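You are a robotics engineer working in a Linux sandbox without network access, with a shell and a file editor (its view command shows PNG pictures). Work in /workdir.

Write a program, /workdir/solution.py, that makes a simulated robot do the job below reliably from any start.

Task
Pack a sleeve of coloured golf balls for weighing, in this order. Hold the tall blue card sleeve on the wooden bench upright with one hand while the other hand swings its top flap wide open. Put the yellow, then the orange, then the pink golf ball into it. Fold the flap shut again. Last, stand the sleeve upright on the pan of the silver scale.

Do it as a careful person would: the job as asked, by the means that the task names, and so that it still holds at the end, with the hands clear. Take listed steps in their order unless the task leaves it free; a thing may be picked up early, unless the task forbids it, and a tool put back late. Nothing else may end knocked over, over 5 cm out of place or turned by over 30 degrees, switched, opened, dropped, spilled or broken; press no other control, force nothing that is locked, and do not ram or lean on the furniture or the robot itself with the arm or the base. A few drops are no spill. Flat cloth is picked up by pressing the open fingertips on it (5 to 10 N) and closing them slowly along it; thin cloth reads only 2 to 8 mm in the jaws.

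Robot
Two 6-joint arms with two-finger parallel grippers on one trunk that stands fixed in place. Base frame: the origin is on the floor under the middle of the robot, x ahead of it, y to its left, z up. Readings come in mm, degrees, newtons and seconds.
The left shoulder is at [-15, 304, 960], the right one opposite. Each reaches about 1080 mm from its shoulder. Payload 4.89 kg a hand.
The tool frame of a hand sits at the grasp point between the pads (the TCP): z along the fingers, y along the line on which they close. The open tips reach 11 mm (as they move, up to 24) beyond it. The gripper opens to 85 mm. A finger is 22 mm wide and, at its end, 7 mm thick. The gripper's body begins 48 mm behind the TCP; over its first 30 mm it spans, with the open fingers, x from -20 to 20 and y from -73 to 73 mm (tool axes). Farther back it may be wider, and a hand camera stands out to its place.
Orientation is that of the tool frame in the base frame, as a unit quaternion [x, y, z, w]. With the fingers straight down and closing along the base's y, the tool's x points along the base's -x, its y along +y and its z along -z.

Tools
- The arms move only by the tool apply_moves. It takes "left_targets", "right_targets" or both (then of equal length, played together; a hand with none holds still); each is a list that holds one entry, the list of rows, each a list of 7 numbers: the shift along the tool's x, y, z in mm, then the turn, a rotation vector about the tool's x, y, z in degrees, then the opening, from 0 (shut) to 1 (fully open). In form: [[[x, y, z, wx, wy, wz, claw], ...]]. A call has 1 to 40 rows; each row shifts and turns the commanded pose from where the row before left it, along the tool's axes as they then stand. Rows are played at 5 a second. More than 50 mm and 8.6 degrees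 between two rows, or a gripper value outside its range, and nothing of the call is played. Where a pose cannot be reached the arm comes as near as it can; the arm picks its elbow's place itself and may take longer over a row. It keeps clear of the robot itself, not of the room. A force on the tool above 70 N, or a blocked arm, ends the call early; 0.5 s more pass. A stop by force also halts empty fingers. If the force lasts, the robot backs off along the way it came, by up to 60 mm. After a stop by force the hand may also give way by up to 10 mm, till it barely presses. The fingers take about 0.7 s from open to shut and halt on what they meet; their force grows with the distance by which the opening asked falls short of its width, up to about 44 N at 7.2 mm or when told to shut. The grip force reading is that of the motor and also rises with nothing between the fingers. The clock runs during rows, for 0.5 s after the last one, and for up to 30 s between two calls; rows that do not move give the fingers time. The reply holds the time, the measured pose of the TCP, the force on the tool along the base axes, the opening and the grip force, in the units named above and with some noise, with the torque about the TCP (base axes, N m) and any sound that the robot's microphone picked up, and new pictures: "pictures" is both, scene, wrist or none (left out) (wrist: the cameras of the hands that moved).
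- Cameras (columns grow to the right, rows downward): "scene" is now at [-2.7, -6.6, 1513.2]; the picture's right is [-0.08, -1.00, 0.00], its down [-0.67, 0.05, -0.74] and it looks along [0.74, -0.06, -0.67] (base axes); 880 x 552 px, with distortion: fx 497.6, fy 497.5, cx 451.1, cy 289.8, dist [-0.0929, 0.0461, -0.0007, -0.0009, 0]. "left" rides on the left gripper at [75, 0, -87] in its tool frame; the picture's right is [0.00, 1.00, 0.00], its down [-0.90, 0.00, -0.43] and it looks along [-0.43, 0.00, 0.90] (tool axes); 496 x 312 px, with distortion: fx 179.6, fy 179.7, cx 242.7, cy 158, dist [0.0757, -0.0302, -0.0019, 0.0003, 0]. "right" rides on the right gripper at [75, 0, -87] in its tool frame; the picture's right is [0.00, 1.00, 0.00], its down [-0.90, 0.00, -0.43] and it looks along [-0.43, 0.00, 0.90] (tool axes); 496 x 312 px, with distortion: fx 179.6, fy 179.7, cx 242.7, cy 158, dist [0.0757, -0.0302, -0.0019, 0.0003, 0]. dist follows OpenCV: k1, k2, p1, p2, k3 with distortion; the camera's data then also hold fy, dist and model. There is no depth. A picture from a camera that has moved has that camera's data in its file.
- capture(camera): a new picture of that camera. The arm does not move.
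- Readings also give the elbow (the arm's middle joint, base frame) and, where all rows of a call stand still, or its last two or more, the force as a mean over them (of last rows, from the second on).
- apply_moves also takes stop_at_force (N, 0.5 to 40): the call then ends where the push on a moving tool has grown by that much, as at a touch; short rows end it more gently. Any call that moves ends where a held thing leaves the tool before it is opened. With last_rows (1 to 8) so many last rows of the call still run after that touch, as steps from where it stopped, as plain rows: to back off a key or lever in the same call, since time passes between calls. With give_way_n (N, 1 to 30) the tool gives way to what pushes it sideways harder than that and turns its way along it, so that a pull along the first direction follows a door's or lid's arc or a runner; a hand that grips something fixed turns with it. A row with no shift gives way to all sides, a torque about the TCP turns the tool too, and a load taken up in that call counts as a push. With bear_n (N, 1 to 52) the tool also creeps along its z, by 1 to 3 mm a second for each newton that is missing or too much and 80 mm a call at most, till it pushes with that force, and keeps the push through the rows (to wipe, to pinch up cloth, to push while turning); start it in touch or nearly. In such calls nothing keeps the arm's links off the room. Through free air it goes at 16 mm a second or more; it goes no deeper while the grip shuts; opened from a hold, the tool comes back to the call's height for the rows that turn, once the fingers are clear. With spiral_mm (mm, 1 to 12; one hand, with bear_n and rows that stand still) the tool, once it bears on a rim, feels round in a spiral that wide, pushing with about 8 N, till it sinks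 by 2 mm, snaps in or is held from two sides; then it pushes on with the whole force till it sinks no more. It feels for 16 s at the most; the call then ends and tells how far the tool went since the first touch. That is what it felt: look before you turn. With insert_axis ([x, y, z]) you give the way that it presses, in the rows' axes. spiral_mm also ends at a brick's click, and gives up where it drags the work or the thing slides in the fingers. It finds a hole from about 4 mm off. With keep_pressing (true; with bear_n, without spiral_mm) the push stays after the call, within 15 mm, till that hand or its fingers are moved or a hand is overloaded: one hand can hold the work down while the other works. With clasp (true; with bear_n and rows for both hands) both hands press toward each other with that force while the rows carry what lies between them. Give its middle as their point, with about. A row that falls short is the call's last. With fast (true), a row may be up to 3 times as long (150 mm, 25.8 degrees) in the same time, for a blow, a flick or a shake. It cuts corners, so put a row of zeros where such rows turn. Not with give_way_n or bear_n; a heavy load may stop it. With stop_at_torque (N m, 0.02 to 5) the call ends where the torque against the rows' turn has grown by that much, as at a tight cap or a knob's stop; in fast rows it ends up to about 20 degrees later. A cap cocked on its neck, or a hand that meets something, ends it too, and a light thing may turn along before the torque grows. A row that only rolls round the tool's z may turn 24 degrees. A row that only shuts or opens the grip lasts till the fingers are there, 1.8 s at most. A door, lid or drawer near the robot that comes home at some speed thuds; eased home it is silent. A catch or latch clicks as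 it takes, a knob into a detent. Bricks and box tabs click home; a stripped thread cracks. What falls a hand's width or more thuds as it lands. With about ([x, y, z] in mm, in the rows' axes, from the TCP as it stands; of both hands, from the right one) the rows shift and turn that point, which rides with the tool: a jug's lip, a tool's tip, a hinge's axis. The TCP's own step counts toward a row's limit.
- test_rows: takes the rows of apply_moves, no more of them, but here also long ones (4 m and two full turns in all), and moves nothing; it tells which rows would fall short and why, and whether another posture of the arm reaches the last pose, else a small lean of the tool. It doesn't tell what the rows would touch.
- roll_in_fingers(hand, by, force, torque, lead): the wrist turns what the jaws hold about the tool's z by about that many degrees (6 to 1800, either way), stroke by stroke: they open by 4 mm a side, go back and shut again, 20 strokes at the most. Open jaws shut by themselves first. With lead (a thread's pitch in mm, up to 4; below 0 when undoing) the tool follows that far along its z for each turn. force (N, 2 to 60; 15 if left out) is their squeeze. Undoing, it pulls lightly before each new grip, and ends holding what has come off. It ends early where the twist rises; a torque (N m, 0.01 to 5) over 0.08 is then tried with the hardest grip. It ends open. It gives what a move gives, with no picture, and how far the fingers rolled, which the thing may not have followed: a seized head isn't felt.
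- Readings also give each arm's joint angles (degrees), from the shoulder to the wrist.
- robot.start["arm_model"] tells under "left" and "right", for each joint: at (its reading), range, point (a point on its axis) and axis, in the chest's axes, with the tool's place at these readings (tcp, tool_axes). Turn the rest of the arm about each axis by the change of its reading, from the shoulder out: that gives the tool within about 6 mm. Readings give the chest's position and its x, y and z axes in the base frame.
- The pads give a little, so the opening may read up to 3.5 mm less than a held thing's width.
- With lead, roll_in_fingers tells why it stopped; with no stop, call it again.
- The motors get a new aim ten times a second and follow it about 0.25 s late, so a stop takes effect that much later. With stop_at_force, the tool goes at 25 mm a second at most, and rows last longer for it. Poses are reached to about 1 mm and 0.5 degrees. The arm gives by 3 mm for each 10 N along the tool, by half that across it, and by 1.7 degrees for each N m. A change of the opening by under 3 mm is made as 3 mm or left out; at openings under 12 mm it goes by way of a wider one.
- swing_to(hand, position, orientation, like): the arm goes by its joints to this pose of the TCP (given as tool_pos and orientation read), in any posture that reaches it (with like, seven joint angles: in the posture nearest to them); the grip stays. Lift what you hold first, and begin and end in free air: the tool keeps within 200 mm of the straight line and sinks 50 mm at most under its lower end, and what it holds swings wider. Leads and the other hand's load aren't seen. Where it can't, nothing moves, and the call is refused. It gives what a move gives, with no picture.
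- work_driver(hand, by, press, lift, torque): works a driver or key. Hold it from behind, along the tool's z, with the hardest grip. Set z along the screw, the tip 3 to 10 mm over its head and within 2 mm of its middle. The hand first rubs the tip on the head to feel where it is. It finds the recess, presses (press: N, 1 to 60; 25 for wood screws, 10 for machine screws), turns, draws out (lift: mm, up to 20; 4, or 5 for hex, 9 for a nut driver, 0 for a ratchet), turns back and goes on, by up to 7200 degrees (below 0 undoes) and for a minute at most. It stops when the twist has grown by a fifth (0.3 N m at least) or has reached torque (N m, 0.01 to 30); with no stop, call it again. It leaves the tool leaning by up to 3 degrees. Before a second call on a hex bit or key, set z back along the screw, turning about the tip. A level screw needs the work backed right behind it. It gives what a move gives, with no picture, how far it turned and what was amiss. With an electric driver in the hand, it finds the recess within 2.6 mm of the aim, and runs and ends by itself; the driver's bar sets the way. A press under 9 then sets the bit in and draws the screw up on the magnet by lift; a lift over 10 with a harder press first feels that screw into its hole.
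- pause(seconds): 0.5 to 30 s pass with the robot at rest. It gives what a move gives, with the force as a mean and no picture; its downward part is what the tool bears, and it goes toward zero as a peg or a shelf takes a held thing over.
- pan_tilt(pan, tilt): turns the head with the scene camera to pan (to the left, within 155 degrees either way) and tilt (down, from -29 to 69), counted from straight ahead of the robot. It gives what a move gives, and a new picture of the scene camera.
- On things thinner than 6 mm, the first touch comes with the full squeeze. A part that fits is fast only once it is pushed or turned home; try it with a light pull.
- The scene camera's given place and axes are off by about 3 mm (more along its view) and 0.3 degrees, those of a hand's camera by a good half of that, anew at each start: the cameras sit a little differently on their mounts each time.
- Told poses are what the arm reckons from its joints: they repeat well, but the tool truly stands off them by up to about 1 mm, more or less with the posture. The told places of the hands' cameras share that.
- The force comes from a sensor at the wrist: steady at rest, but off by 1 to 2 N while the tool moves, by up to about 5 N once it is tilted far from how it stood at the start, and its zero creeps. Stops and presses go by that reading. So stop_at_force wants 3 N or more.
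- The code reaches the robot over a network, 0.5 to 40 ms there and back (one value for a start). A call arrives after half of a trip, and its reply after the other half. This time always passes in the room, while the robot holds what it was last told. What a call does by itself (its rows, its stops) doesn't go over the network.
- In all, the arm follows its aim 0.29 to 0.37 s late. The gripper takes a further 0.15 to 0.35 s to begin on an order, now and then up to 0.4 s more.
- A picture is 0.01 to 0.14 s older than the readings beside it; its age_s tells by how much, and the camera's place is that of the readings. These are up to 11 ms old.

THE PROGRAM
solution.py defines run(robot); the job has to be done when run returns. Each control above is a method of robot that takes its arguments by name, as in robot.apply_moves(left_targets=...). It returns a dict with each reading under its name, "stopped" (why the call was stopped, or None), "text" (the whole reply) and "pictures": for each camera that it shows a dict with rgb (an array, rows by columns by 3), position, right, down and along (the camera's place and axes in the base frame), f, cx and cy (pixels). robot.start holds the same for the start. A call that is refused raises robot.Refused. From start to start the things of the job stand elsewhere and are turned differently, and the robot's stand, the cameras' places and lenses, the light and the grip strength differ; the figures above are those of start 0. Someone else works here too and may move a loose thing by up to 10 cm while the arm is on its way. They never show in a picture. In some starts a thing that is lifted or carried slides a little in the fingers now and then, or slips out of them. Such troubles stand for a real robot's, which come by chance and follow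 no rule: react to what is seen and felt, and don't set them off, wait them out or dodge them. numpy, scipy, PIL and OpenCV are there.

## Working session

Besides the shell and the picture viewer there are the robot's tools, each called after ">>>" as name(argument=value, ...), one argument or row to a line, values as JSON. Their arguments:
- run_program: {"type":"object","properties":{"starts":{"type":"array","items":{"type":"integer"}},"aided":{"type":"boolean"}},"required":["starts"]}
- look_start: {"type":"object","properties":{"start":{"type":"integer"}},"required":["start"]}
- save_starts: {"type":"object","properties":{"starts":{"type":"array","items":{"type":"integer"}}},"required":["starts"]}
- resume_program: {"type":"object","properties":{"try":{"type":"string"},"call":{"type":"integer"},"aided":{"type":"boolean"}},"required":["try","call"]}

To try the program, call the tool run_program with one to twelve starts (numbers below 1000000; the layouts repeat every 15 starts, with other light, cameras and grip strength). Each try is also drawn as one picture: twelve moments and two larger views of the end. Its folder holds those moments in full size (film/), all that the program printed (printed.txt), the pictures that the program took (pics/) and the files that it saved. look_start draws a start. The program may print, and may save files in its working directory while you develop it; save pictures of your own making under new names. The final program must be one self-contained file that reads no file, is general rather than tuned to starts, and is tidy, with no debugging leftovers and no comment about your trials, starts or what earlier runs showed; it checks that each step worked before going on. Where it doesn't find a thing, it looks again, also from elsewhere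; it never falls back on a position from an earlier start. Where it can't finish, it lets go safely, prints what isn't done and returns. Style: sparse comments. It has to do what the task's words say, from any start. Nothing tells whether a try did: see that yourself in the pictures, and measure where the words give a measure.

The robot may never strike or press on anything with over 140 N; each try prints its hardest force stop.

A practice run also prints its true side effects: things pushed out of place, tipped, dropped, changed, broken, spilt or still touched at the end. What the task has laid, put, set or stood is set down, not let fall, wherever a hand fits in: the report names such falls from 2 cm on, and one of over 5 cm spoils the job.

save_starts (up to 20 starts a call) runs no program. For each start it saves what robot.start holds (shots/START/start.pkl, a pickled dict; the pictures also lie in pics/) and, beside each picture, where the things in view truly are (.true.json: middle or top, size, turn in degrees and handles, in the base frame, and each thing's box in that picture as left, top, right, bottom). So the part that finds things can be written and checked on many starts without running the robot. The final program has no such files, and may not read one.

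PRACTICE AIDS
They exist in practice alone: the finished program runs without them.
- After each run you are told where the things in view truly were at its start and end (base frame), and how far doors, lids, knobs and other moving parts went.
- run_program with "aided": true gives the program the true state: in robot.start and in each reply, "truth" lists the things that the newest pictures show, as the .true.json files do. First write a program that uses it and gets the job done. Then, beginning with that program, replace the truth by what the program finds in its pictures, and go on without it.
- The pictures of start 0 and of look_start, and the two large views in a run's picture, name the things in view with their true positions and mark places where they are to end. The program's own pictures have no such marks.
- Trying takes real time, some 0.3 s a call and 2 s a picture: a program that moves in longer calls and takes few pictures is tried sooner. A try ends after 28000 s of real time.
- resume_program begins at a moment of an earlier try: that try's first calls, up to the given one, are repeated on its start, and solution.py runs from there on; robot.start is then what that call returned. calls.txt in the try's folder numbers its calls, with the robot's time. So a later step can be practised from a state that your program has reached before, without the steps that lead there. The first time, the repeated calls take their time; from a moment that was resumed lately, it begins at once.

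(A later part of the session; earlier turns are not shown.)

```bash
cd /workdir; ls dev runs | head -80; cat dev/build.sh; wc -l dev/vision.py dev/job.py dev/debug.py; cat dev/vision.py
```

```text
dev:
an.py
build.sh
cam.py
debug.py
e1.py
e2.py
e3.py
e4.py
job.py
job_v1.py
kin.py
lg.sh
lib.py
mont.py
ov.py
shots.py
st.py
t2.py
t3.py
t4.py
t5.py
t6.py
tv.py
vision.py
vision_v1.py
x1.py

runs:
002_start7
003_start7
004_start7
005_start7
009_start0
009_start11
011_start1
012_start0
012_start2
012_start3
012_start4
012_start5
012_start6
013_start10
013_start11
013_start12
013_start13
013_start14
013_start15
013_start16
013_start17
013_start8
013_start9
014_start22
014_start37
014_start48
014_start59
014_start64
014_start71
015_start64
016_start64
017_start64
#!/bin/sh
cd /workdir
if [ "$1" = final ]; then cat dev/vision.py dev/job.py > solution.py; else cat dev/vision.py dev/job.py dev/debug.py > solution.py; fi
python3 -m py_compile solution.py
  456 dev/vision.py
  479 dev/job.py
   51 dev/debug.py
  986 total
"""Pack three golf balls into a card sleeve and stand it on the scale.

The right hand holds the sleeve from the side; the left works the flap and brings the balls.
Lengths are in mm and angles in degrees, in the base frame.
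"""
from dataclasses import dataclass, replace
from functools import partial
from itertools import cycle

import cv2
import numpy as np
from scipy.optimize import least_squares, minimize
from scipy.spatial.transform import Rotation

UP = np.array([0.0, 0.0, 1.0])
BENCH_Z = 900.0
WOOD = np.array([200.0, 180.0, 150.0])
HALF, HEIGHT, FLAP, TAB = 23.5, 133.0, 46.0, 12.0
BALL_R = 21.35
BALL_COLOURS = {"yellow": (46, 78, 0.45), "orange": (12, 37, 0.56), "pink": (310, 352, 0.27)}
SCALE_SIZE, SCALE_HEIGHT, PAN_OFFSET = (220.0, 170.0), 18.0, 18.0


def heading(angle):
    return np.array([np.cos(np.radians(angle)), np.sin(np.radians(angle)), 0.0])


def wrap(angle):
    return (angle + 180.0) % 360.0 - 180.0


def apart(first, second):
    """The distance between two points as seen from above."""
    return float(np.linalg.norm((first - second)[:2]))


def ramp(value, low, high):
    return np.clip((value - low) / (high - low), 0.0, 1.0)


# ---------------------------------------------------------------- seeing

def sample(image, pixels):
    pixels = np.clip(pixels, -9, 9999).astype(np.float32)
    return cv2.remap(image, pixels[..., 0], pixels[..., 1], cv2.INTER_LINEAR)


def matte(rgb, core):
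    """A soft mask whose edge lies halfway between the colours inside and outside of core."""
    core = cv2.medianBlur(core.astype(np.uint8), 3)
    near = cv2.dilate(core, cv2.getStructuringElement(cv2.MORPH_ELLIPSE, (5, 5)))

    def colour(mask):
        weight = cv2.GaussianBlur(mask.astype(np.float32), (0, 0), 2.0)[..., None]
        return cv2.GaussianBlur(rgb * mask[..., None], (0, 0), 2.0) / (weight + 1e-4)

    inner, outer = colour(core), colour(1 - near)
    share = ((rgb - outer) * (inner - outer)).sum(2) / (((inner - outer) ** 2).sum(2) + 100)
    return np.maximum(core, near * np.clip(share, 0, 1)).astype(np.float32)


class View:
    """An undistorted picture, colour-balanced on the bench, with its camera."""

    def __init__(self, picture):
        self.eye = np.array(picture["position"], float)
        self.axes = np.array([picture["right"], picture["down"], picture["along"]], float)
        self.focal = np.array([picture["f"], picture.get("fy", picture["f"])], float)
        self.middle = np.array([picture["cx"], picture["cy"]], float)
        lens = np.diag([*self.focal, 1.0])
        lens[:2, 2] = self.middle
        dist = np.array(picture.get("dist", np.zeros(5)), float)
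        self.rgb = cv2.undistort(np.ascontiguousarray(picture["rgb"]), lens, dist).astype(np.float32)
        bench = self.sample(self.rgb, plane_grid((520, 950), (-700, 500), BENCH_Z, 10)).reshape(-1, 3)
        bench = bench[(bench.sum(1) > 150) & (bench[:, 0] > bench[:, 2])]
        if len(bench) > 50:
            bright = bench[bench.sum(1) >= np.median(bench.sum(1))]
            self.rgb *= (WOOD / np.median(bright, 0)).astype(np.float32)
        self.smooth = cv2.GaussianBlur(self.rgb, (0, 0), 0.7)
        self.hsv = cv2.cvtColor(self.smooth / 255, cv2.COLOR_RGB2HSV)
        red, blue, peak = self.rgb[..., 0], self.rgb[..., 2], self.rgb.max(2)
        tint = (blue - red) / (blue + red + 20)
        self.blue = matte(self.rgb, tint > 0.15)
        self.dark = ramp(-peak, -55, -30)
        self.dim = ramp(-peak, -90, -60)
        self.white = ramp(tint, -0.125, -0.09) * (1 - self.blue) * ramp(peak, 95, 125)

    def project(self, points):
        local = (np.asarray(points, float) - self.eye) @ self.axes.T
        return local[..., :2] / np.maximum(local[..., 2:], 1.0) * self.focal + self.middle

    def rays(self, pixels):
        flat = (np.asarray(pixels, float) - self.middle) / self.focal
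        rays = np.concatenate([flat, np.ones_like(flat[..., :1])], -1) @ self.axes
        return rays / np.linalg.norm(rays, axis=-1, keepdims=True)

    def sample(self, image, points):
        return sample(image, self.project(points))

    def inside(self, pixels, margin=3):
        return ((pixels > margin) & (pixels < np.array(self.blue.shape[::-1]) - 1 - margin)).all(-1)


def plane_grid(xs, ys, z, step):
    x, y = np.meshgrid(np.arange(*xs, step), np.arange(*ys, step), indexing="ij")
    return np.stack([x, y, np.full(x.shape, z)], -1).astype(float)


@dataclass
class Sleeve:
    """Middle of its foot, heading of its hinge line, and how far the flap is open."""
    foot: np.ndarray
    yaw: float
    flap: float = 45.0
    fit: float = 0.0

    @property
    def front(self):
        return heading(self.yaw + 90)

    @property
    def mouth(self):
        return self.foot + UP * HEIGHT

    @property
    def hinge(self):
        return self.mouth - self.front * HALF

    def faces(self, eye):
        """The faces seen from eye, far to near, as (kind, corners)."""
        def quad(base, across, along):
            return np.array([base - across, base + across, base + across + along, base - across + along])

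        line, front = heading(self.yaw), self.front
        body = []
        if eye[2] > self.mouth[2]:
            body.append(("inside", quad(self.hinge, line * HALF, front * 2 * HALF)))
        for side in range(4):
            normal, across = heading(self.yaw + 90 * (side + 1)), heading(self.yaw + 90 * side)
            base = self.foot + normal * HALF
            if (eye - base) @ normal > 0:
                body.append(("card", quad(base, across * HALF, UP * HEIGHT)))
                if side == 0:
                    body.append(("print", quad(base + UP * 8, across * 11, UP * (HEIGHT - 20))))
        cos, sin = np.cos(np.radians(self.flap)), np.sin(np.radians(self.flap))
        along, outward = front * cos + UP * sin, UP * cos - front * sin
        outer = (eye - self.hinge) @ outward > 0
        flap = ("card" if outer else "lining", quad(self.hinge, line * HALF, along * FLAP))
        tab = [("tab", quad(self.hinge + along * (FLAP - 1), line * 21, -outward * TAB))] * (self.flap > 12)
        lid = tab + [flap] if outer else [flap] + tab
        return body + lid if eye[2] > self.mouth[2] else lid + body


class SleeveMatcher:
    """Scores how well a sleeve, drawn over a patch of a view, explains its colours."""
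    KINDS = ("card", "print", "lining", "inside", "tab")

    def __init__(self, view, foot, reach=85.0, grain=0.9):
        self.view = view
        box = foot + np.array([[x, y, z] for x in (-reach, reach) for y in (-reach, reach) for z in (-8, 190)])
        pixels = view.project(box)
        self.low = np.maximum(pixels.min(0), 0).astype(int)
        high = np.minimum(pixels.max(0), view.blue.shape[::-1]).astype(int)
        self.usable = bool((high - self.low > 8).all())
        if not self.usable:
            return
        mm_per_pixel = np.linalg.norm(foot + UP * HEIGHT / 2 - view.eye) / view.focal[0]
        self.zoom = float(np.clip(round(mm_per_pixel / grain), 1, 3))
        blue, dark, dim, white = (
            cv2.resize(image[self.low[1]:high[1], self.low[0]:high[0]], None, fx=self.zoom, fy=self.zoom)
            for image in (view.blue, view.dark, view.dim, view.white))
        card = np.maximum(2 * blue - 1, 1.1 * dim - 1)
        self.gains = np.stack([
            np.zeros_like(card), card, np.maximum(card, 2.3 * white - 1), np.maximum(card, 1.6 * dark - 1),
            np.maximum(np.minimum(card, 0.5), 2 * dark - 1), 2.5 * white - 1 + 0.6 * dark])
        self.gains = self.gains.reshape(len(self.gains), -1)
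        self.shape = card.shape
        self.unit = max(1, np.count_nonzero(self.draw(Sleeve(foot, 20.0))))

    def draw(self, sleeve):
        labels = np.zeros(self.shape, np.uint8)
        for kind, corners in sleeve.faces(self.view.eye):
            pixels = (self.view.project(corners) - self.low + 0.5) * self.zoom - 0.5
            pixels = np.round(np.clip(pixels, -5000, 5000) * 16).astype(np.int32)
            cv2.fillConvexPoly(labels, pixels, self.KINDS.index(kind) + 1, cv2.LINE_8, 4)
        return labels

    def score(self, sleeve):
        labels = self.draw(sleeve).ravel()
        covered = np.flatnonzero(labels)
        return float(self.gains[labels[covered], covered].sum()) / self.unit


def sleeve_scorer(views, foot):
    matchers = [m for m in (SleeveMatcher(view, foot) for view in views) if m.usable]
    return lambda sleeve: sum(m.score(sleeve) for m in matchers) / max(1, len(matchers))


def polish_sleeve(score, sleeve):
    def varied(step):
        return replace(sleeve, foot=sleeve.foot + [step[0], step[1], 0.0], yaw=sleeve.yaw + 2 * step[2])

    best = minimize(lambda step: -score(varied(step)), np.zeros(3), method="Nelder-Mead",
                    options={"initial_simplex": np.vstack([np.zeros(3), 7 * np.eye(3)]), "maxfev": 55})
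    return replace(varied(best.x), fit=-best.fun)


def visible_edges(view, sleeve):
    """Points on the sleeve's edges that none of its faces hides, with the edges' directions."""
    faces = [corners for kind, corners in sleeve.faces(view.eye) if kind != "print"]
    points, directions, done = [], [], set()
    for index, corners in enumerate(faces):
        covers = [np.float32(view.project(nearer)) for nearer in faces[index + 1:]]
        for start, end in zip(corners, np.roll(corners, -1, 0)):
            length, key = np.linalg.norm(end - start), tuple(np.round(start + end, 1))
            if length < 30 or key in done:
                continue
            done.add(key)
            for share in np.linspace(0.12, 0.88, 10 if length < 60 else 16):
                point = start + (end - start) * share
                pixel = view.project(point)
                if view.inside(pixel) and all(cv2.pointPolygonTest(c, tuple(pixel), True) < 0.3 for c in covers):
                    points.append(point)
                    directions.append((end - start) / length)
    return np.reshape(points, (-1, 3)), np.reshape(directions, (-1, 3))


def match_edges(view, sleeve, reach):
    """For each edge point that has one, the strongest colour step within reach across the edge."""
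    points, directions = visible_edges(view, sleeve)
    if len(points) < 10:
        return None
    pixels = view.project(points)
    normals = (view.project(points + directions) - pixels)[:, ::-1] * [1, -1]
    normals /= np.linalg.norm(normals, axis=1, keepdims=True) + 1e-9
    span = max(1.5, reach * view.focal[0] / np.linalg.norm(sleeve.mouth - view.eye))
    offsets = np.linspace(-span, span, 41)
    lines = pixels[:, None] + normals[:, None] * offsets[:, None]
    step = normals[:, None] * 0.8
    contrast = np.linalg.norm(sample(view.smooth, lines + step) - sample(view.smooth, lines - step), axis=2)
    best = (contrast * np.exp(-0.5 * (offsets / span) ** 2)).argmax(1)
    rows = np.arange(len(points))
    good = (contrast[rows, best] > 10) & (best > 0) & (best < len(offsets) - 1)
    return view, points[good], normals[good], lines[rows, best][good], len(points)


def snap_sleeve(views, sleeve, free_height=False):
    """Pull the sleeve's edges onto those in the views; fit becomes the share of them that is met."""
    for reach in (7.0, 4.0, 2.5, 1.5):
        matches = [match for match in (match_edges(view, sleeve, reach) for view in views) if match]
        if not matches:
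            return replace(sleeve, fit=0.0)

        def shift(step):
            return np.array([step[0], step[1], step[3] * free_height])

        def misses(step):
            turn = Rotation.from_euler("z", step[2], degrees=True).as_matrix()
            return np.concatenate([
                ((view.project((points - sleeve.foot) @ turn.T + sleeve.foot + shift(step)) - seen) * normals).sum(1)
                for view, points, normals, seen, _ in matches])

        step = least_squares(lambda step: np.r_[misses(step), 0.05 * step], np.zeros(4),
                             loss="cauchy", f_scale=0.3 + reach / 6).x
        fit = np.count_nonzero(np.abs(misses(step)) < 1.0) / sum(match[-1] for match in matches)
        sleeve = replace(sleeve, foot=sleeve.foot + shift(step), yaw=wrap(sleeve.yaw + step[2]), fit=fit)
    return sleeve


def fit_sleeve(views, foot, flap):
    """The best upright sleeve near foot, whichever way it is turned; fit counts colours and edges."""
    score = sleeve_scorer(views, foot)

    def settled(sleeve):
        sleeve = snap_sleeve(views, sleeve)
        return replace(sleeve, fit=(sleeve.fit + score(sleeve)) / 2)

    rough = [polish_sleeve(score, Sleeve(foot, yaw, flap)) for yaw in range(-180, 180, 45)]
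    fits = [settled(sleeve) for sleeve in sorted(rough, key=lambda sleeve: -sleeve.fit)[:4]]
    best = max(fits, key=lambda sleeve: sleeve.fit)
    fits += [settled(replace(best, yaw=best.yaw + turn)) for turn in (-25, 25, 90, 180, 270)]
    return max(fits, key=lambda sleeve: sleeve.fit)


def sleeve_candidates(view, feet):
    """Those of feet on which a narrow blue column seems to stand, likeliest first."""
    across = np.cross(feet - view.eye, UP)
    across *= 46 / np.linalg.norm(across, axis=-1, keepdims=True)
    blue = view.blue * (1 - 0.5 * view.dark)
    strong = cv2.GaussianBlur(blue, (0, 0), 1.5)

    def mean(offset, heights):
        return np.mean([view.sample(strong, feet + offset + UP * height) for height in heights], 0)

    heights = np.linspace(-10, 125, 10)
    score = mean(0, heights) - 0.4 * (mean(across, heights) + mean(-across, heights) + mean(0, [-50]))
    found = []
    floor = max(0.25, 0.6 * score.max())
    while len(found) < 3 and score.max() > floor:
        index = np.unravel_index(score.argmax(), score.shape)
        found.append(feet[index])
        score[np.linalg.norm(feet - feet[index], axis=-1) < 70] = 0
    return found


def find_sleeve(view, feet, flap):
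    fits = [fit_sleeve([view], foot, flap) for foot in sleeve_candidates(view, feet)]
    fits = [sleeve for sleeve in fits if sleeve.fit > 0.55]
    return max(fits, key=lambda sleeve: sleeve.fit, default=None)


def flap_angle(views, sleeve):
    score = sleeve_scorer(views, sleeve.foot)
    return float(max(range(0, 156, 5), key=lambda angle: score(replace(sleeve, flap=angle))))


def foot_level(view, sleeve, azimuth):
    """The height at which the sleeve's face toward a camera heading azimuth ends below."""
    heights = np.arange(20.0, -45.0, -1.0)
    edge = sleeve.foot - heading(azimuth) * HALF + np.outer([-18, -15, 15, 18], heading(azimuth + 90))
    card = view.sample(np.maximum(view.blue, view.dark), edge[:, None] + heights[:, None] * UP).mean(0)
    return sleeve.foot[2] + heights[np.cumsum(card - 0.5).argmax()]


def colour_mask(view, colour):
    low, high, saturation = BALL_COLOURS[colour]
    hue, sat, value = view.hsv.transpose(2, 0, 1)
    return ((hue > low) & (hue < high) & (sat > saturation) & (value > 0.12)).astype(np.uint8)


def cone_rays(view, axis, radii):
    """Rays all round axis, one row for each bearing and one column for each half angle."""
    first = np.cross(axis, view.axes[0])
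    first /= np.linalg.norm(first)
    bearings = np.linspace(0, 2 * np.pi, 60, endpoint=False)[:, None, None]
    sideways = np.cos(bearings) * first + np.sin(bearings) * np.cross(axis, first)
    return np.cos(radii)[:, None] * axis + np.sin(radii)[:, None] * sideways


def fit_outline(view, axis, radius):
    """The cone of sight round a ball: its axis, half angle and the share of the rim that is seen."""
    pixel, rng = 1 / view.focal[0], np.random.default_rng(0)
    for low, high in ((0.75, 1.5), (0.86, 1.14)):
        radii = radius * np.linspace(low, high, 60)
        outer, inner = (view.sample(view.smooth, view.eye + 100 * cone_rays(view, axis, radii + side * pixel))
                        for side in (0.8, -0.8))
        fading = np.ptp(inner, axis=2) - np.ptp(outer, axis=2)
        contrast = fading + 0.4 * np.linalg.norm(outer - inner, axis=2)
        rays = cone_rays(view, axis, radii)[np.arange(60), contrast.argmax(1)]
        trios = rays[(rng.integers(0, 60, (300, 1)) + [0, 16, 32] + rng.integers(0, 10, (300, 3))) % 60]
        planes = np.linalg.solve(trios + 1e-9 * np.eye(3), np.ones((300, 3, 1)))[..., 0]
        size = np.maximum(np.linalg.norm(planes, axis=1, keepdims=True), 1.0)
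        misses = np.arccos(np.clip(planes @ rays.T / size, -1, 1)) - np.arccos(1 / size)
        near = np.abs(misses) < 0.6 * pixel + 0.015 * radius
        rim = rays[near[near.sum(1).argmax()]]
        plane = np.linalg.lstsq(rim, np.ones(len(rim)), rcond=None)[0]
        axis, radius = plane / np.linalg.norm(plane), np.arccos(1 / max(np.linalg.norm(plane), 1.000001))
    return axis, radius, len(rim) / 60


def find_balls(view, colour):
    """Centres, by their apparent size, of the round patches of that colour, the clearest first."""
    mask = colour_mask(view, colour)
    patches = cv2.morphologyEx(mask, cv2.MORPH_CLOSE, np.ones((5, 5), np.uint8))
    found = []
    for contour in cv2.findContours(patches, cv2.RETR_EXTERNAL, cv2.CHAIN_APPROX_SIMPLE)[0]:
        if cv2.contourArea(contour) < 45:
            continue
        depth = cv2.distanceTransform(cv2.drawContours(0 * mask, [contour], 0, 1, -1), cv2.DIST_L2, 5)
        _, deepest, _, middle = cv2.minMaxLoc(depth)
        axis = view.rays(middle)
        axis, radius, rim = fit_outline(view, axis, deepest / view.focal[0] * (axis @ view.axes[2]))
        disc, ring = (view.sample(mask, view.eye + 100 * cone_rays(view, axis, radius * np.array(shares))).mean()
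                      for shares in ((0.3, 0.55, 0.7, 0.85), (1.25, 1.4)))
        if rim > 0.35 and disc > 0.45 and ring < 0.3:
            found.append((rim + disc - ring, view.eye + axis * BALL_R / np.sin(radius)))
    return [centre for _, centre in sorted(found, key=lambda ball: -ball[0])]


def ball_on_bench(view, colour):
    """The centre of the ball lying on the bench or on something low; None if it is not in view."""
    for centre in find_balls(view, colour):
        ray = centre - view.eye
        if ray[2] > -30:
            continue
        stretch = (BENCH_Z + 31 - view.eye[2]) / ray[2]
        level = view.eye + ray * stretch
        if not (430 < level[0] < 1050 and abs(level[1]) < 800):
            continue
        if np.linalg.norm(ray) < 280:
            if abs(centre[2] - level[2]) < 24:
                return centre
        elif 0.8 < stretch < 1.2:
            return level
    return None


def ball_at_mouth(view, sleeve, colour):
    """Seen from above, whether that ball lies in the light at the top of the sleeve."""
    x, y, z = sleeve.mouth
    patch = plane_grid((x - 10, x + 11), (y - 10, y + 11), z - 10, 2)
    return view.sample(colour_mask(view, colour) * ramp(view.hsv[..., 2], 0.22, 0.32), patch).mean() > 0.5


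@dataclass
class Scale:
    """Middle of its top and the heading from its display to its pan."""
    top: np.ndarray
    yaw: float

    @property
    def pan(self):
        return self.top + heading(self.yaw) * PAN_OFFSET

    @property
    def corners(self):
        along, across = heading(self.yaw) * SCALE_SIZE[0] / 2, heading(self.yaw + 90) * SCALE_SIZE[1] / 2
        return np.array([self.top + i * along + j * across for i in (-1, 1) for j in (-1, 1)])

    def covers(self, points, margin):
        local = (points - self.top) @ np.array([heading(self.yaw), heading(self.yaw + 90)]).T
        return (np.abs(local) < np.array(SCALE_SIZE) / 2 + margin).all(-1)


def find_scale(view):
    """Match a grey plate with a pale green display against the bench seen from above."""
    step = 4
    grid = plane_grid((400, 1100), (-650, 450), BENCH_Z + SCALE_HEIGHT, step)
    rgb = view.sample(view.smooth, grid)
    light, total = rgb.mean(2), rgb.sum(2) + 30
    warmth, green = (rgb[..., 0] - rgb[..., 2]) / total, (rgb[..., 1] - rgb[..., 0]) / total
    plate = ramp(light, 60, 80) * ramp(-light, -150, -125) * ramp(warmth, 0.0, 0.025) * ramp(-warmth, -0.13, -0.1)
    display = ramp(green, -0.008, 0.005) * ramp(light, 110, 140) * ramp(warmth, -0.02, 0.0)
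    u, v = np.meshgrid(*[np.arange(-160, 161, step)] * 2, indexing="ij")
    best = (0.0, None)
    for yaw in range(-180, 180, 4):
        cos, sin = heading(yaw)[:2]
        along, across = u * cos + v * sin, v * cos - u * sin
        beyond = np.maximum(np.abs(along) - SCALE_SIZE[0] / 2, np.abs(across) - SCALE_SIZE[1] / 2)
        window = (np.abs(along + 86) < 12) & (np.abs(across) < 30)
        inside, rim = (beyond < 0) & ~window, (beyond > 0) & (beyond < 20)
        score = cv2.filter2D(plate, -1, np.float32(inside / inside.sum() - 0.6 * rim / rim.sum()))
        score += cv2.filter2D(display, -1, np.float32(0.4 * window / window.sum()))
        index = np.unravel_index(score.argmax(), score.shape)
        if score[index] > best[0]:
            best = (score[index], Scale(grid[index], float(yaw)))
    return best[1] if best[0] > 0.6 else None


def find_bench_edge(view, y):
    """The x of the bench's front edge about y: where its light top gives way to its darker face."""
    grid = plane_grid((380, 760), (y - 200, y + 200), BENCH_Z, 2)
    light = np.percentile(view.sample(view.rgb, grid).mean(2), 60, axis=1)
    top = light > 0.86 * np.percentile(light, 85)
    runs = np.flatnonzero(np.convolve(top, np.ones(20), "valid") == 20)
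    return float(grid[runs[0], 0, 0]) if len(runs) else None
```

```bash
cd /workdir; cat dev/job.py
```

```text
# ---------------------------------------------------------------- moving

JAW_SPAN, TIP_SHUT = 85.0, 24.0
HOLD_TILT, HOLD_HEIGHT, HOLD_SHORT = 60.0, 73.0, 11.0
HOLD_OPENINGS, HOLD_FORCE = (45.2, 44.4, 43.6), 5.0
FETCH_HEADING, WORK_HEADING, WEIGH_HEADING = 30.0, 98.0, 60.0
BALL_DEPTH, BALL_APPROACH, BALL_SQUEEZE = 9.0, 68.0, 34.0
SAFE_Z = BENCH_Z + 230


class Trouble(Exception):
    """A step did not work, but may on another try."""


class Stuck(Exception):
    """The job can't go on."""


def aim(azimuth, tilt, roll=0.0):
    """Fingers leaning from straight down toward azimuth; roll 180 puts the camera on top."""
    return Rotation.from_euler("ZYZ", [azimuth, 180.0 - tilt, roll], degrees=True)


def at_height(point, z):
    return np.array([point[0], point[1], z])


def square_to(angle, yaw):
    """Of the four headings that are square to yaw, the nearest to angle."""
    return angle + wrap(4 * (yaw - angle)) / 4


class Arm:
    def __init__(self, job, name, rest, rest_rotation):
        self.job, self.name = job, name
        self.rest, self.rest_rotation = np.array(rest), rest_rotation
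        self.opening = min(self.width, JAW_SPAN)

    def reading(self, key):
        return self.job.reply[f"{self.name}_{key}"]

    @property
    def position(self):
        return np.array(self.reading("tool_pos"), float)

    @property
    def width(self):
        return float(self.reading("grip_width"))

    @property
    def squeeze(self):
        return float(self.reading("finger_force"))

    def holds(self, size):
        return abs(self.width - size) < 3.0 and self.squeeze > 2.0

    def play(self, rows, **options):
        rows = [[float(value) for value in row] + [self.opening / JAW_SPAN] for row in rows]
        for first in range(0, len(rows), 40):
            targets = {f"{self.name}_targets": [rows[first:first + 40]]}
            if self.job.note(self.job.robot.apply_moves(**targets, **options))["stopped"]:
                return False
        return True

    def travel(self, points, rotation=None, speed=200.0, turn=40.0, opening=None, **options):
        """Go through the points, turning on the first leg; False if the robot stopped early."""
        if opening is not None:
            self.opening = opening
        place, pose, rows = self.position, Rotation.from_quat(self.reading("orientation")), []
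        for point in points:
            swing = np.zeros(3) if rotation is None else (pose.inv() * rotation).as_rotvec(degrees=True)
            seconds = max(np.linalg.norm(point - place) / speed, np.linalg.norm(swing) / turn)
            count = max(1, int(np.ceil(5 * seconds)))
            for _ in range(count):
                rows.append([*pose.inv().apply((point - place) / count), *swing / count])
                pose = pose * Rotation.from_rotvec(swing / count, degrees=True)
            place = point
        return self.play(rows + [np.zeros(6)] * ("stop_at_force" not in options), **options)

    def go(self, *points, **options):
        if not self.travel(points, **options):
            raise Trouble(f"the {self.name} arm {self.job.reply['stopped']}")
        if np.linalg.norm(self.position - points[-1]) > 6:
            raise Trouble(f"the {self.name} arm fell short")

    def touch(self, point, force, speed=10.0):
        """Go toward point until something pushes back; True if something did."""
        return not self.travel([point], speed=speed, stop_at_force=force)

    def jaws(self, opening):
        self.opening = opening
        self.play([np.zeros(6)] * 2)

    def rise(self):
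        if self.position[2] < SAFE_Z - 30:
            self.go(at_height(self.position, SAFE_Z), speed=120)

    def park(self):
        if np.linalg.norm(self.position - self.rest) > 10:
            self.rise()
            self.go(self.rest, rotation=self.rest_rotation, speed=240, opening=JAW_SPAN)

    def look(self):
        return self.job.look(self.name)


# ---------------------------------------------------------------- the job

class Job:
    def __init__(self, robot):
        self.robot, self.reply, self.clicked = robot, robot.start, False
        self.left = Arm(self, "left", (400.0, 470.0, 1230.0), aim(-90, 0, 180))
        self.right = Arm(self, "right", (400.0, -560.0, 1200.0), aim(FETCH_HEADING, 20))
        self.sleeve = self.scale = self.spot = self.hold = self.ball_place = None
        self.flap, self.pick_headings = 45.0, cycle((-90, -180, -135, -45))
        self.pick_heading = next(self.pick_headings)
        self.todo = [
            ("hold the sleeve upright", self.take_sleeve),
            ("swing the flap open", self.open_flap),
            *((f"put in the {colour} ball", partial(self.put_ball, colour)) for colour in BALL_COLOURS),
            ("fold the flap shut", self.shut_flap),
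            ("stand the sleeve on the scale", self.weigh)]

    def note(self, reply):
        self.reply = reply
        self.clicked |= "click" in reply["text"]
        return reply

    def look(self, camera):
        return View(self.robot.capture(camera=camera)["pictures"][camera])

    def search(self, finder, what, clear=None):
        """Look for something with the head; if need be, clear the view and turn the head further."""
        for index, (pan, tilt) in enumerate(((-5, 42), (-5, 42), (-30, 38), (22, 38), (-5, 32))):
            if index == 1 and clear:
                clear()
            found = finder(View(self.note(self.robot.pan_tilt(pan=pan, tilt=tilt))["pictures"]["scene"]))
            if found is not None:
                return found
        raise Trouble(f"the {what} is nowhere to be seen")

    def clear_view(self):
        self.left.park()
        if self.hold is None:
            self.right.park()

    def survey(self):
        """Find the scale and, beside it at the bench's front, a spot that both hands reach."""
        self.left.park()
        self.scale = self.search(find_scale, "scale", self.clear_view)
        y = self.scale.corners[:, 1].min() - 58
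        edge = self.search(partial(find_bench_edge, y=y), "bench's edge", self.clear_view)
        self.spot = np.array([edge + 58, y, BENCH_Z])

    # the sleeve, in the right hand

    def standing_sleeve(self, view, around=None):
        xs, ys = ((450, 1000), (-750, 450)) if around is None else around[:2, None] + [-140, 140]
        feet = plane_grid(xs, ys, BENCH_Z, 6)
        feet[self.scale.covers(feet, -15), 2] += SCALE_HEIGHT
        return find_sleeve(view, feet, self.flap)

    def hover_over_sleeve(self):
        """Bring the hand above the sleeve, following it if it has moved; gives it and the view of it."""
        sleeve = self.search(self.standing_sleeve, "sleeve", self.clear_view)
        azimuth = square_to(FETCH_HEADING, sleeve.yaw)
        for _ in range(3):
            self.right.go(sleeve.foot - heading(azimuth) * 80 + UP * 215, rotation=aim(azimuth, 20), opening=JAW_SPAN)
            view = self.right.look()
            seen = self.standing_sleeve(view, sleeve.foot)
            if seen is None:
                break
            if apart(seen.foot, sleeve.foot) < 25 and abs(square_to(azimuth, seen.yaw) - azimuth) < 10:
                return seen, square_to(azimuth, seen.yaw), view
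            sleeve, azimuth = seen, square_to(FETCH_HEADING, seen.yaw)
        raise Trouble("lost sight of the sleeve")

    def still_there(self, sleeve):
        view = self.right.look()
        seen = snap_sleeve([view], sleeve)
        if seen.fit < 0.55 or apart(seen.foot, sleeve.foot) > 8:
            raise Trouble("the sleeve is no longer where it was")
        return view

    def hold_point(self, foot, azimuth):
        return foot + UP * HOLD_HEIGHT - heading(azimuth) * HOLD_SHORT

    def holding(self):
        return self.hold is not None and self.right.holds(2 * HALF)

    def squeeze_sleeve(self):
        """Grip no harder than needed: pinched card jams the balls and keeps a dent."""
        for opening in HOLD_OPENINGS:
            self.right.jaws(51)
            self.right.jaws(opening)
            if self.right.squeeze > HOLD_FORCE:
                break
        if not self.holding():
            raise Trouble("the jaws did not get the sleeve")

    def grip_sleeve(self):
        arm = self.right
        self.release_sleeve()
        sleeve, azimuth, above = self.hover_over_sleeve()
        self.hold = azimuth
        arm.go(self.hold_point(sleeve.foot, azimuth) - heading(azimuth) * 85 + UP * 55, rotation=aim(azimuth, HOLD_TILT))
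        sleeve = snap_sleeve([above, self.still_there(sleeve)], sleeve)
        self.hold = azimuth = square_to(azimuth, sleeve.yaw)
        point = self.hold_point(sleeve.foot, azimuth)
        arm.go(point - heading(azimuth) * 55 + UP * 20, point, rotation=aim(azimuth, HOLD_TILT), speed=70)
        self.still_there(sleeve)
        self.squeeze_sleeve()
        self.sleeve = sleeve

    def lift_sleeve(self, z):
        """Raise the sleeve's foot to z, making up for what it slides in the jaws."""
        arm, start = self.right, self.sleeve.foot
        arm.go(arm.position + UP * (z - start[2]), speed=50)
        self.sleeve = replace(self.sleeve, foot=at_height(start, z))
        level = foot_level(arm.look(), self.sleeve, self.hold)
        if not self.holding():
            raise Trouble("the sleeve slipped out")
        if level < z - 3:
            arm.go(arm.position + UP * (z - max(level, start[2])), speed=50)

    def shift_sleeve(self, foot, azimuth):
        arm = self.right
        arm.go(at_height(self.hold_point(foot, azimuth), arm.position[2]), rotation=aim(azimuth, HOLD_TILT),
               speed=80, turn=25)
        self.sleeve = replace(self.sleeve, foot=at_height(foot, self.sleeve.foot[2]),
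                              yaw=wrap(self.sleeve.yaw + azimuth - self.hold))
        self.hold = azimuth
        if not self.holding():
            raise Trouble("the sleeve slipped out")

    def stand_sleeve(self, z):
        arm = self.right
        if not arm.touch(arm.position - UP * (self.sleeve.foot[2] - z + 10), 3.0):
            raise Trouble("nothing bore the sleeve")
        self.sleeve = replace(self.sleeve, foot=at_height(self.sleeve.foot, z))

    def release_sleeve(self, standing=False):
        """Set the sleeve down if it may be aloft, and back the open hand away from it."""
        if self.hold is None:
            return
        arm = self.right
        if self.holding() and not standing:
            arm.touch(at_height(arm.position, BENCH_Z + HOLD_HEIGHT - 8), 3.0)
        arm.jaws(54)
        arm.jaws(JAW_SPAN)
        back, point = -heading(self.hold), arm.position
        self.hold = None
        arm.go(point + back * 55 + UP * 20, point + back * 130 + UP * 150, speed=120)

    def bring_sleeve(self):
        self.grip_sleeve()
        crossing = self.scale.covers(np.linspace(self.sleeve.foot, self.spot, 30), 36).any()
        self.lift_sleeve(BENCH_Z + 10 + SCALE_HEIGHT * crossing)
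        self.shift_sleeve(self.spot, WORK_HEADING)
        self.stand_sleeve(BENCH_Z)

    def hinge_along_hand(self):
        return abs(heading(self.sleeve.yaw) @ heading(self.hold)) > 0.7

    def take_sleeve(self):
        """Hold the sleeve on the work spot by its front and back, which leaves the flap's way free."""
        self.release_sleeve()
        self.survey()
        self.bring_sleeve()
        if not self.hinge_along_hand():
            self.release_sleeve(standing=True)
            self.bring_sleeve()
        self.right.jaws(51)
        self.right.go(self.hold_point(self.spot, self.hold), speed=30)
        self.squeeze_sleeve()
        self.measure_sleeve()

    # the flap and the balls, with the left hand

    def left_aim(self, tilt):
        return aim(self.hold - 180, tilt, 180)

    def beside_mouth(self, aside, above):
        return self.sleeve.mouth + heading(self.hold) * aside + UP * above

    def view_sleeve(self):
        """Look at the held sleeve from the side and from above."""
        views = []
        for aside, above in ((130, 60), (25, 85)):
            self.left.go(self.beside_mouth(aside, above), rotation=self.left_aim(45), opening=JAW_SPAN)
            views.append(self.left.look())
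        return views

    def measure_sleeve(self):
        """The jaws centre and square the sleeve; the camera tells how deep it sits and where its hinge is."""
        along = heading(self.hold)
        held = at_height(self.right.position + along * HOLD_SHORT, BENCH_Z)
        seen = fit_sleeve(self.view_sleeve(), held, self.flap)
        self.sleeve = replace(seen, foot=held + along * (along @ (seen.foot - held)), yaw=square_to(seen.yaw, self.hold))
        if seen.fit < 0.55 or apart(seen.foot, held) > 12 or not self.hinge_along_hand():
            self.left.park()
            self.release_sleeve()
            raise Trouble("the sleeve does not sit well in the jaws")

    def keep_hold(self):
        self.left.rise()
        if not self.holding():
            self.return_ball()
            self.take_sleeve()

    def fingertip(self, tilt, ahead, above, aside):
        """The tool's place that puts its shut tips ahead of and above the hinge, and aside toward itself."""
        tip = self.beside_mouth(aside, above) + self.sleeve.front * (ahead - HALF)
        return tip - self.left_aim(tilt).apply([0, 0, TIP_SHUT])

    def open_flap(self):
        """Slide the shut fingertips in under the flap and sweep it over its hinge."""
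        arm = self.left
        self.keep_hold()
        arm.go(self.fingertip(45, 64, 60, -3), rotation=self.left_aim(45), opening=0)
        path = ((64, 15), (47, 15), (35, 18), (20, 22), (5, 24), (-5, 24), (-12, 21), (-15.5, 19.5))
        arm.travel([self.fingertip(45, ahead, above, -3) for ahead, above in path], speed=25, stop_at_force=6.0)
        arm.go(arm.position + self.sleeve.front * 12 + UP * 20, self.fingertip(45, 20, 70, 30), speed=100)
        self.flap = flap_angle(self.view_sleeve(), self.sleeve)
        if self.flap < 130 or not self.holding():
            self.measure_sleeve()
            raise Trouble("the flap is not wide open")

    def hover_over_ball(self, colour, ball):
        """Come down over the ball, following it if it has moved; None if the hand's camera finds none."""
        arm, height = self.left, 140
        for _ in range(6):
            arm.go(ball + UP * height, rotation=aim(self.pick_heading, 0, 180), opening=BALL_APPROACH)
            seen = ball_on_bench(arm.look(), colour)
            if seen is None or (height < 100 and apart(seen, ball) < 8):
                return seen
            height = 60 if apart(seen, ball) < 25 else 140
            if apart(seen, ball) >= 25:
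                arm.go(ball + UP * height)
            ball = seen
        return None

    def pick_ball(self, colour):
        arm = self.left
        ball = self.search(partial(ball_on_bench, colour=colour), f"{colour} ball", self.clear_view)
        ball = self.hover_over_ball(colour, ball)
        if ball is None:
            arm.park()
            raise Trouble(f"lost sight of the {colour} ball")
        arm.go(ball + UP * 35)
        arm.touch(ball + UP * BALL_DEPTH, 5.0, speed=25)
        if arm.position[2] > ball[2] + BALL_DEPTH + 4:
            self.pick_heading = next(self.pick_headings)
            raise Trouble(f"something is in the way beside the {colour} ball")
        seen = ball_on_bench(arm.look(), colour)
        if seen is None or apart(seen, arm.position) > 9:
            raise Trouble(f"the {colour} ball is no longer where it was")
        arm.jaws(BALL_SQUEEZE)
        if not arm.holds(2 * BALL_R):
            arm.jaws(BALL_APPROACH)
            raise Trouble(f"the jaws did not get the {colour} ball")
        self.ball_place = arm.position

    def return_ball(self):
        """Set a ball that is still in the jaws down where it was taken."""
        arm = self.left
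        if arm.holds(2 * BALL_R):
            arm.rise()
            arm.go(self.ball_place + UP * 60, self.ball_place + UP * 15, rotation=aim(self.pick_heading, 0, 180), speed=120)
            arm.touch(self.ball_place - UP * 10, 3.0)
            arm.jaws(BALL_APPROACH)

    def drop_ball(self, colour):
        """Carry the ball low to the sleeve and let it go with its underside in the mouth."""
        arm = self.left
        low = max(arm.position[2], BENCH_Z + 44) + 48
        arm.go(at_height(arm.position, low), speed=100)
        arm.go(at_height(self.beside_mouth(110, 0), low), self.beside_mouth(75, 55), rotation=self.left_aim(35), speed=110)
        seen = [ball for ball in find_balls(arm.look(), colour) if np.linalg.norm(ball - arm.position) < 22]
        if not seen or not arm.holds(2 * BALL_R):
            raise Trouble(f"the {colour} ball is not in the jaws")
        aside = (arm.position - seen[0]) @ heading(self.hold)
        arm.go(self.beside_mouth(aside, 50), speed=70)
        arm.touch(self.beside_mouth(aside, 29), 4.0, speed=25)
        if not arm.holds(2 * BALL_R):
            raise Trouble(f"the {colour} ball slipped out")
        if arm.position[2] > self.sleeve.mouth[2] + 35:
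            raise Trouble("the sleeve's mouth is not free")
        arm.jaws(51)
        arm.go(self.beside_mouth(aside, 50), speed=70)

    def ball_on_top(self, colour):
        self.left.go(self.beside_mouth(10, 70), rotation=self.left_aim(35), opening=JAW_SPAN)
        return ball_at_mouth(self.left.look(), self.sleeve, colour)

    def put_ball(self, colour):
        self.keep_hold()
        if not self.left.holds(2 * BALL_R):
            self.pick_ball(colour)
        self.drop_ball(colour)
        last = colour == list(BALL_COLOURS)[-1]
        on_top = self.ball_on_top(colour)
        if on_top and not last:
            self.squeeze_sleeve()
            if self.ball_on_top(colour):
                raise Stuck(f"the {colour} ball is jammed in the sleeve")
        self.left.go(self.beside_mouth(110, 90))
        if not on_top:
            stray = ball_on_bench(self.look("scene"), colour)
            if stray is not None and self.hover_over_ball(colour, stray) is not None:
                raise Trouble(f"the {colour} ball missed the sleeve")
            if last:
                raise Stuck("the sleeve is not full")

    def shut_flap(self):
        """Lift the flap from behind with the shut fingertips, fold it forward and press it home."""
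        arm = self.left
        self.keep_hold()
        self.clicked = False
        arm.go(self.fingertip(55, -62, 70, 40), rotation=self.left_aim(55), opening=0)
        arm.go(self.fingertip(55, -62, -14, 8), speed=100)
        path = ((-42, -12, 8), (-32, 4, 8), (-20, 18, 5), (-7, 29, 0), (12, 34, -3), (20, 32, -3), (28, 22, -3))
        if arm.travel([self.fingertip(55, *point) for point in path], speed=25, stop_at_force=6.0):
            arm.touch(self.fingertip(55, 30, 4, -3), 3.0, speed=7)
        arm.go(arm.position + heading(self.hold) * 45 + UP * 20, self.fingertip(55, 24, 70, 50), speed=100)
        self.flap = flap_angle(self.view_sleeve(), self.sleeve)
        if self.flap > (20 if self.clicked else 5):
            self.measure_sleeve()
            raise Trouble("the flap is not shut")
        self.flap = 0.0

    def weigh(self):
        self.left.park()
        if not self.holding() or self.sleeve.foot[2] != BENCH_Z:
            self.grip_sleeve()
        self.scale = self.search(find_scale, "scale")
        self.lift_sleeve(self.scale.top[2] + 15)
        for _ in range(3):
            self.shift_sleeve(self.scale.pan, WEIGH_HEADING)
            scale = find_scale(self.look("scene"))
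            if scale is None or apart(scale.top, self.scale.top) < 20:
                break
            self.scale = scale
        self.stand_sleeve(self.scale.top[2])
        self.release_sleeve(standing=True)
        self.scale = self.search(find_scale, "scale", self.clear_view)
        sleeve = self.search(partial(self.standing_sleeve, around=self.sleeve.foot), "sleeve", self.clear_view)
        if apart(sleeve.foot, self.scale.pan) > 35:
            raise Trouble("the sleeve is not on the middle of the pan")

    def attempt(self, step, tries=5):
        for _ in range(tries):
            try:
                return step()
            except (Trouble, self.robot.Refused) as trouble:
                print(trouble)
        raise Stuck(f"no luck in {tries} tries")

    def let_go(self):
        for action in (self.return_ball, self.left.park, self.release_sleeve):
            try:
                action()
            except (Trouble, self.robot.Refused) as trouble:
                print(trouble)

    def run(self):
        try:
            while self.todo:
                self.attempt(self.todo[0][1])
                self.todo.pop(0)
        except Stuck as reason:
            self.let_go()
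            print(f"{reason}; not done: {', '.join(name for name, _ in self.todo)}")


def run(robot):
    Job(robot).run()
```

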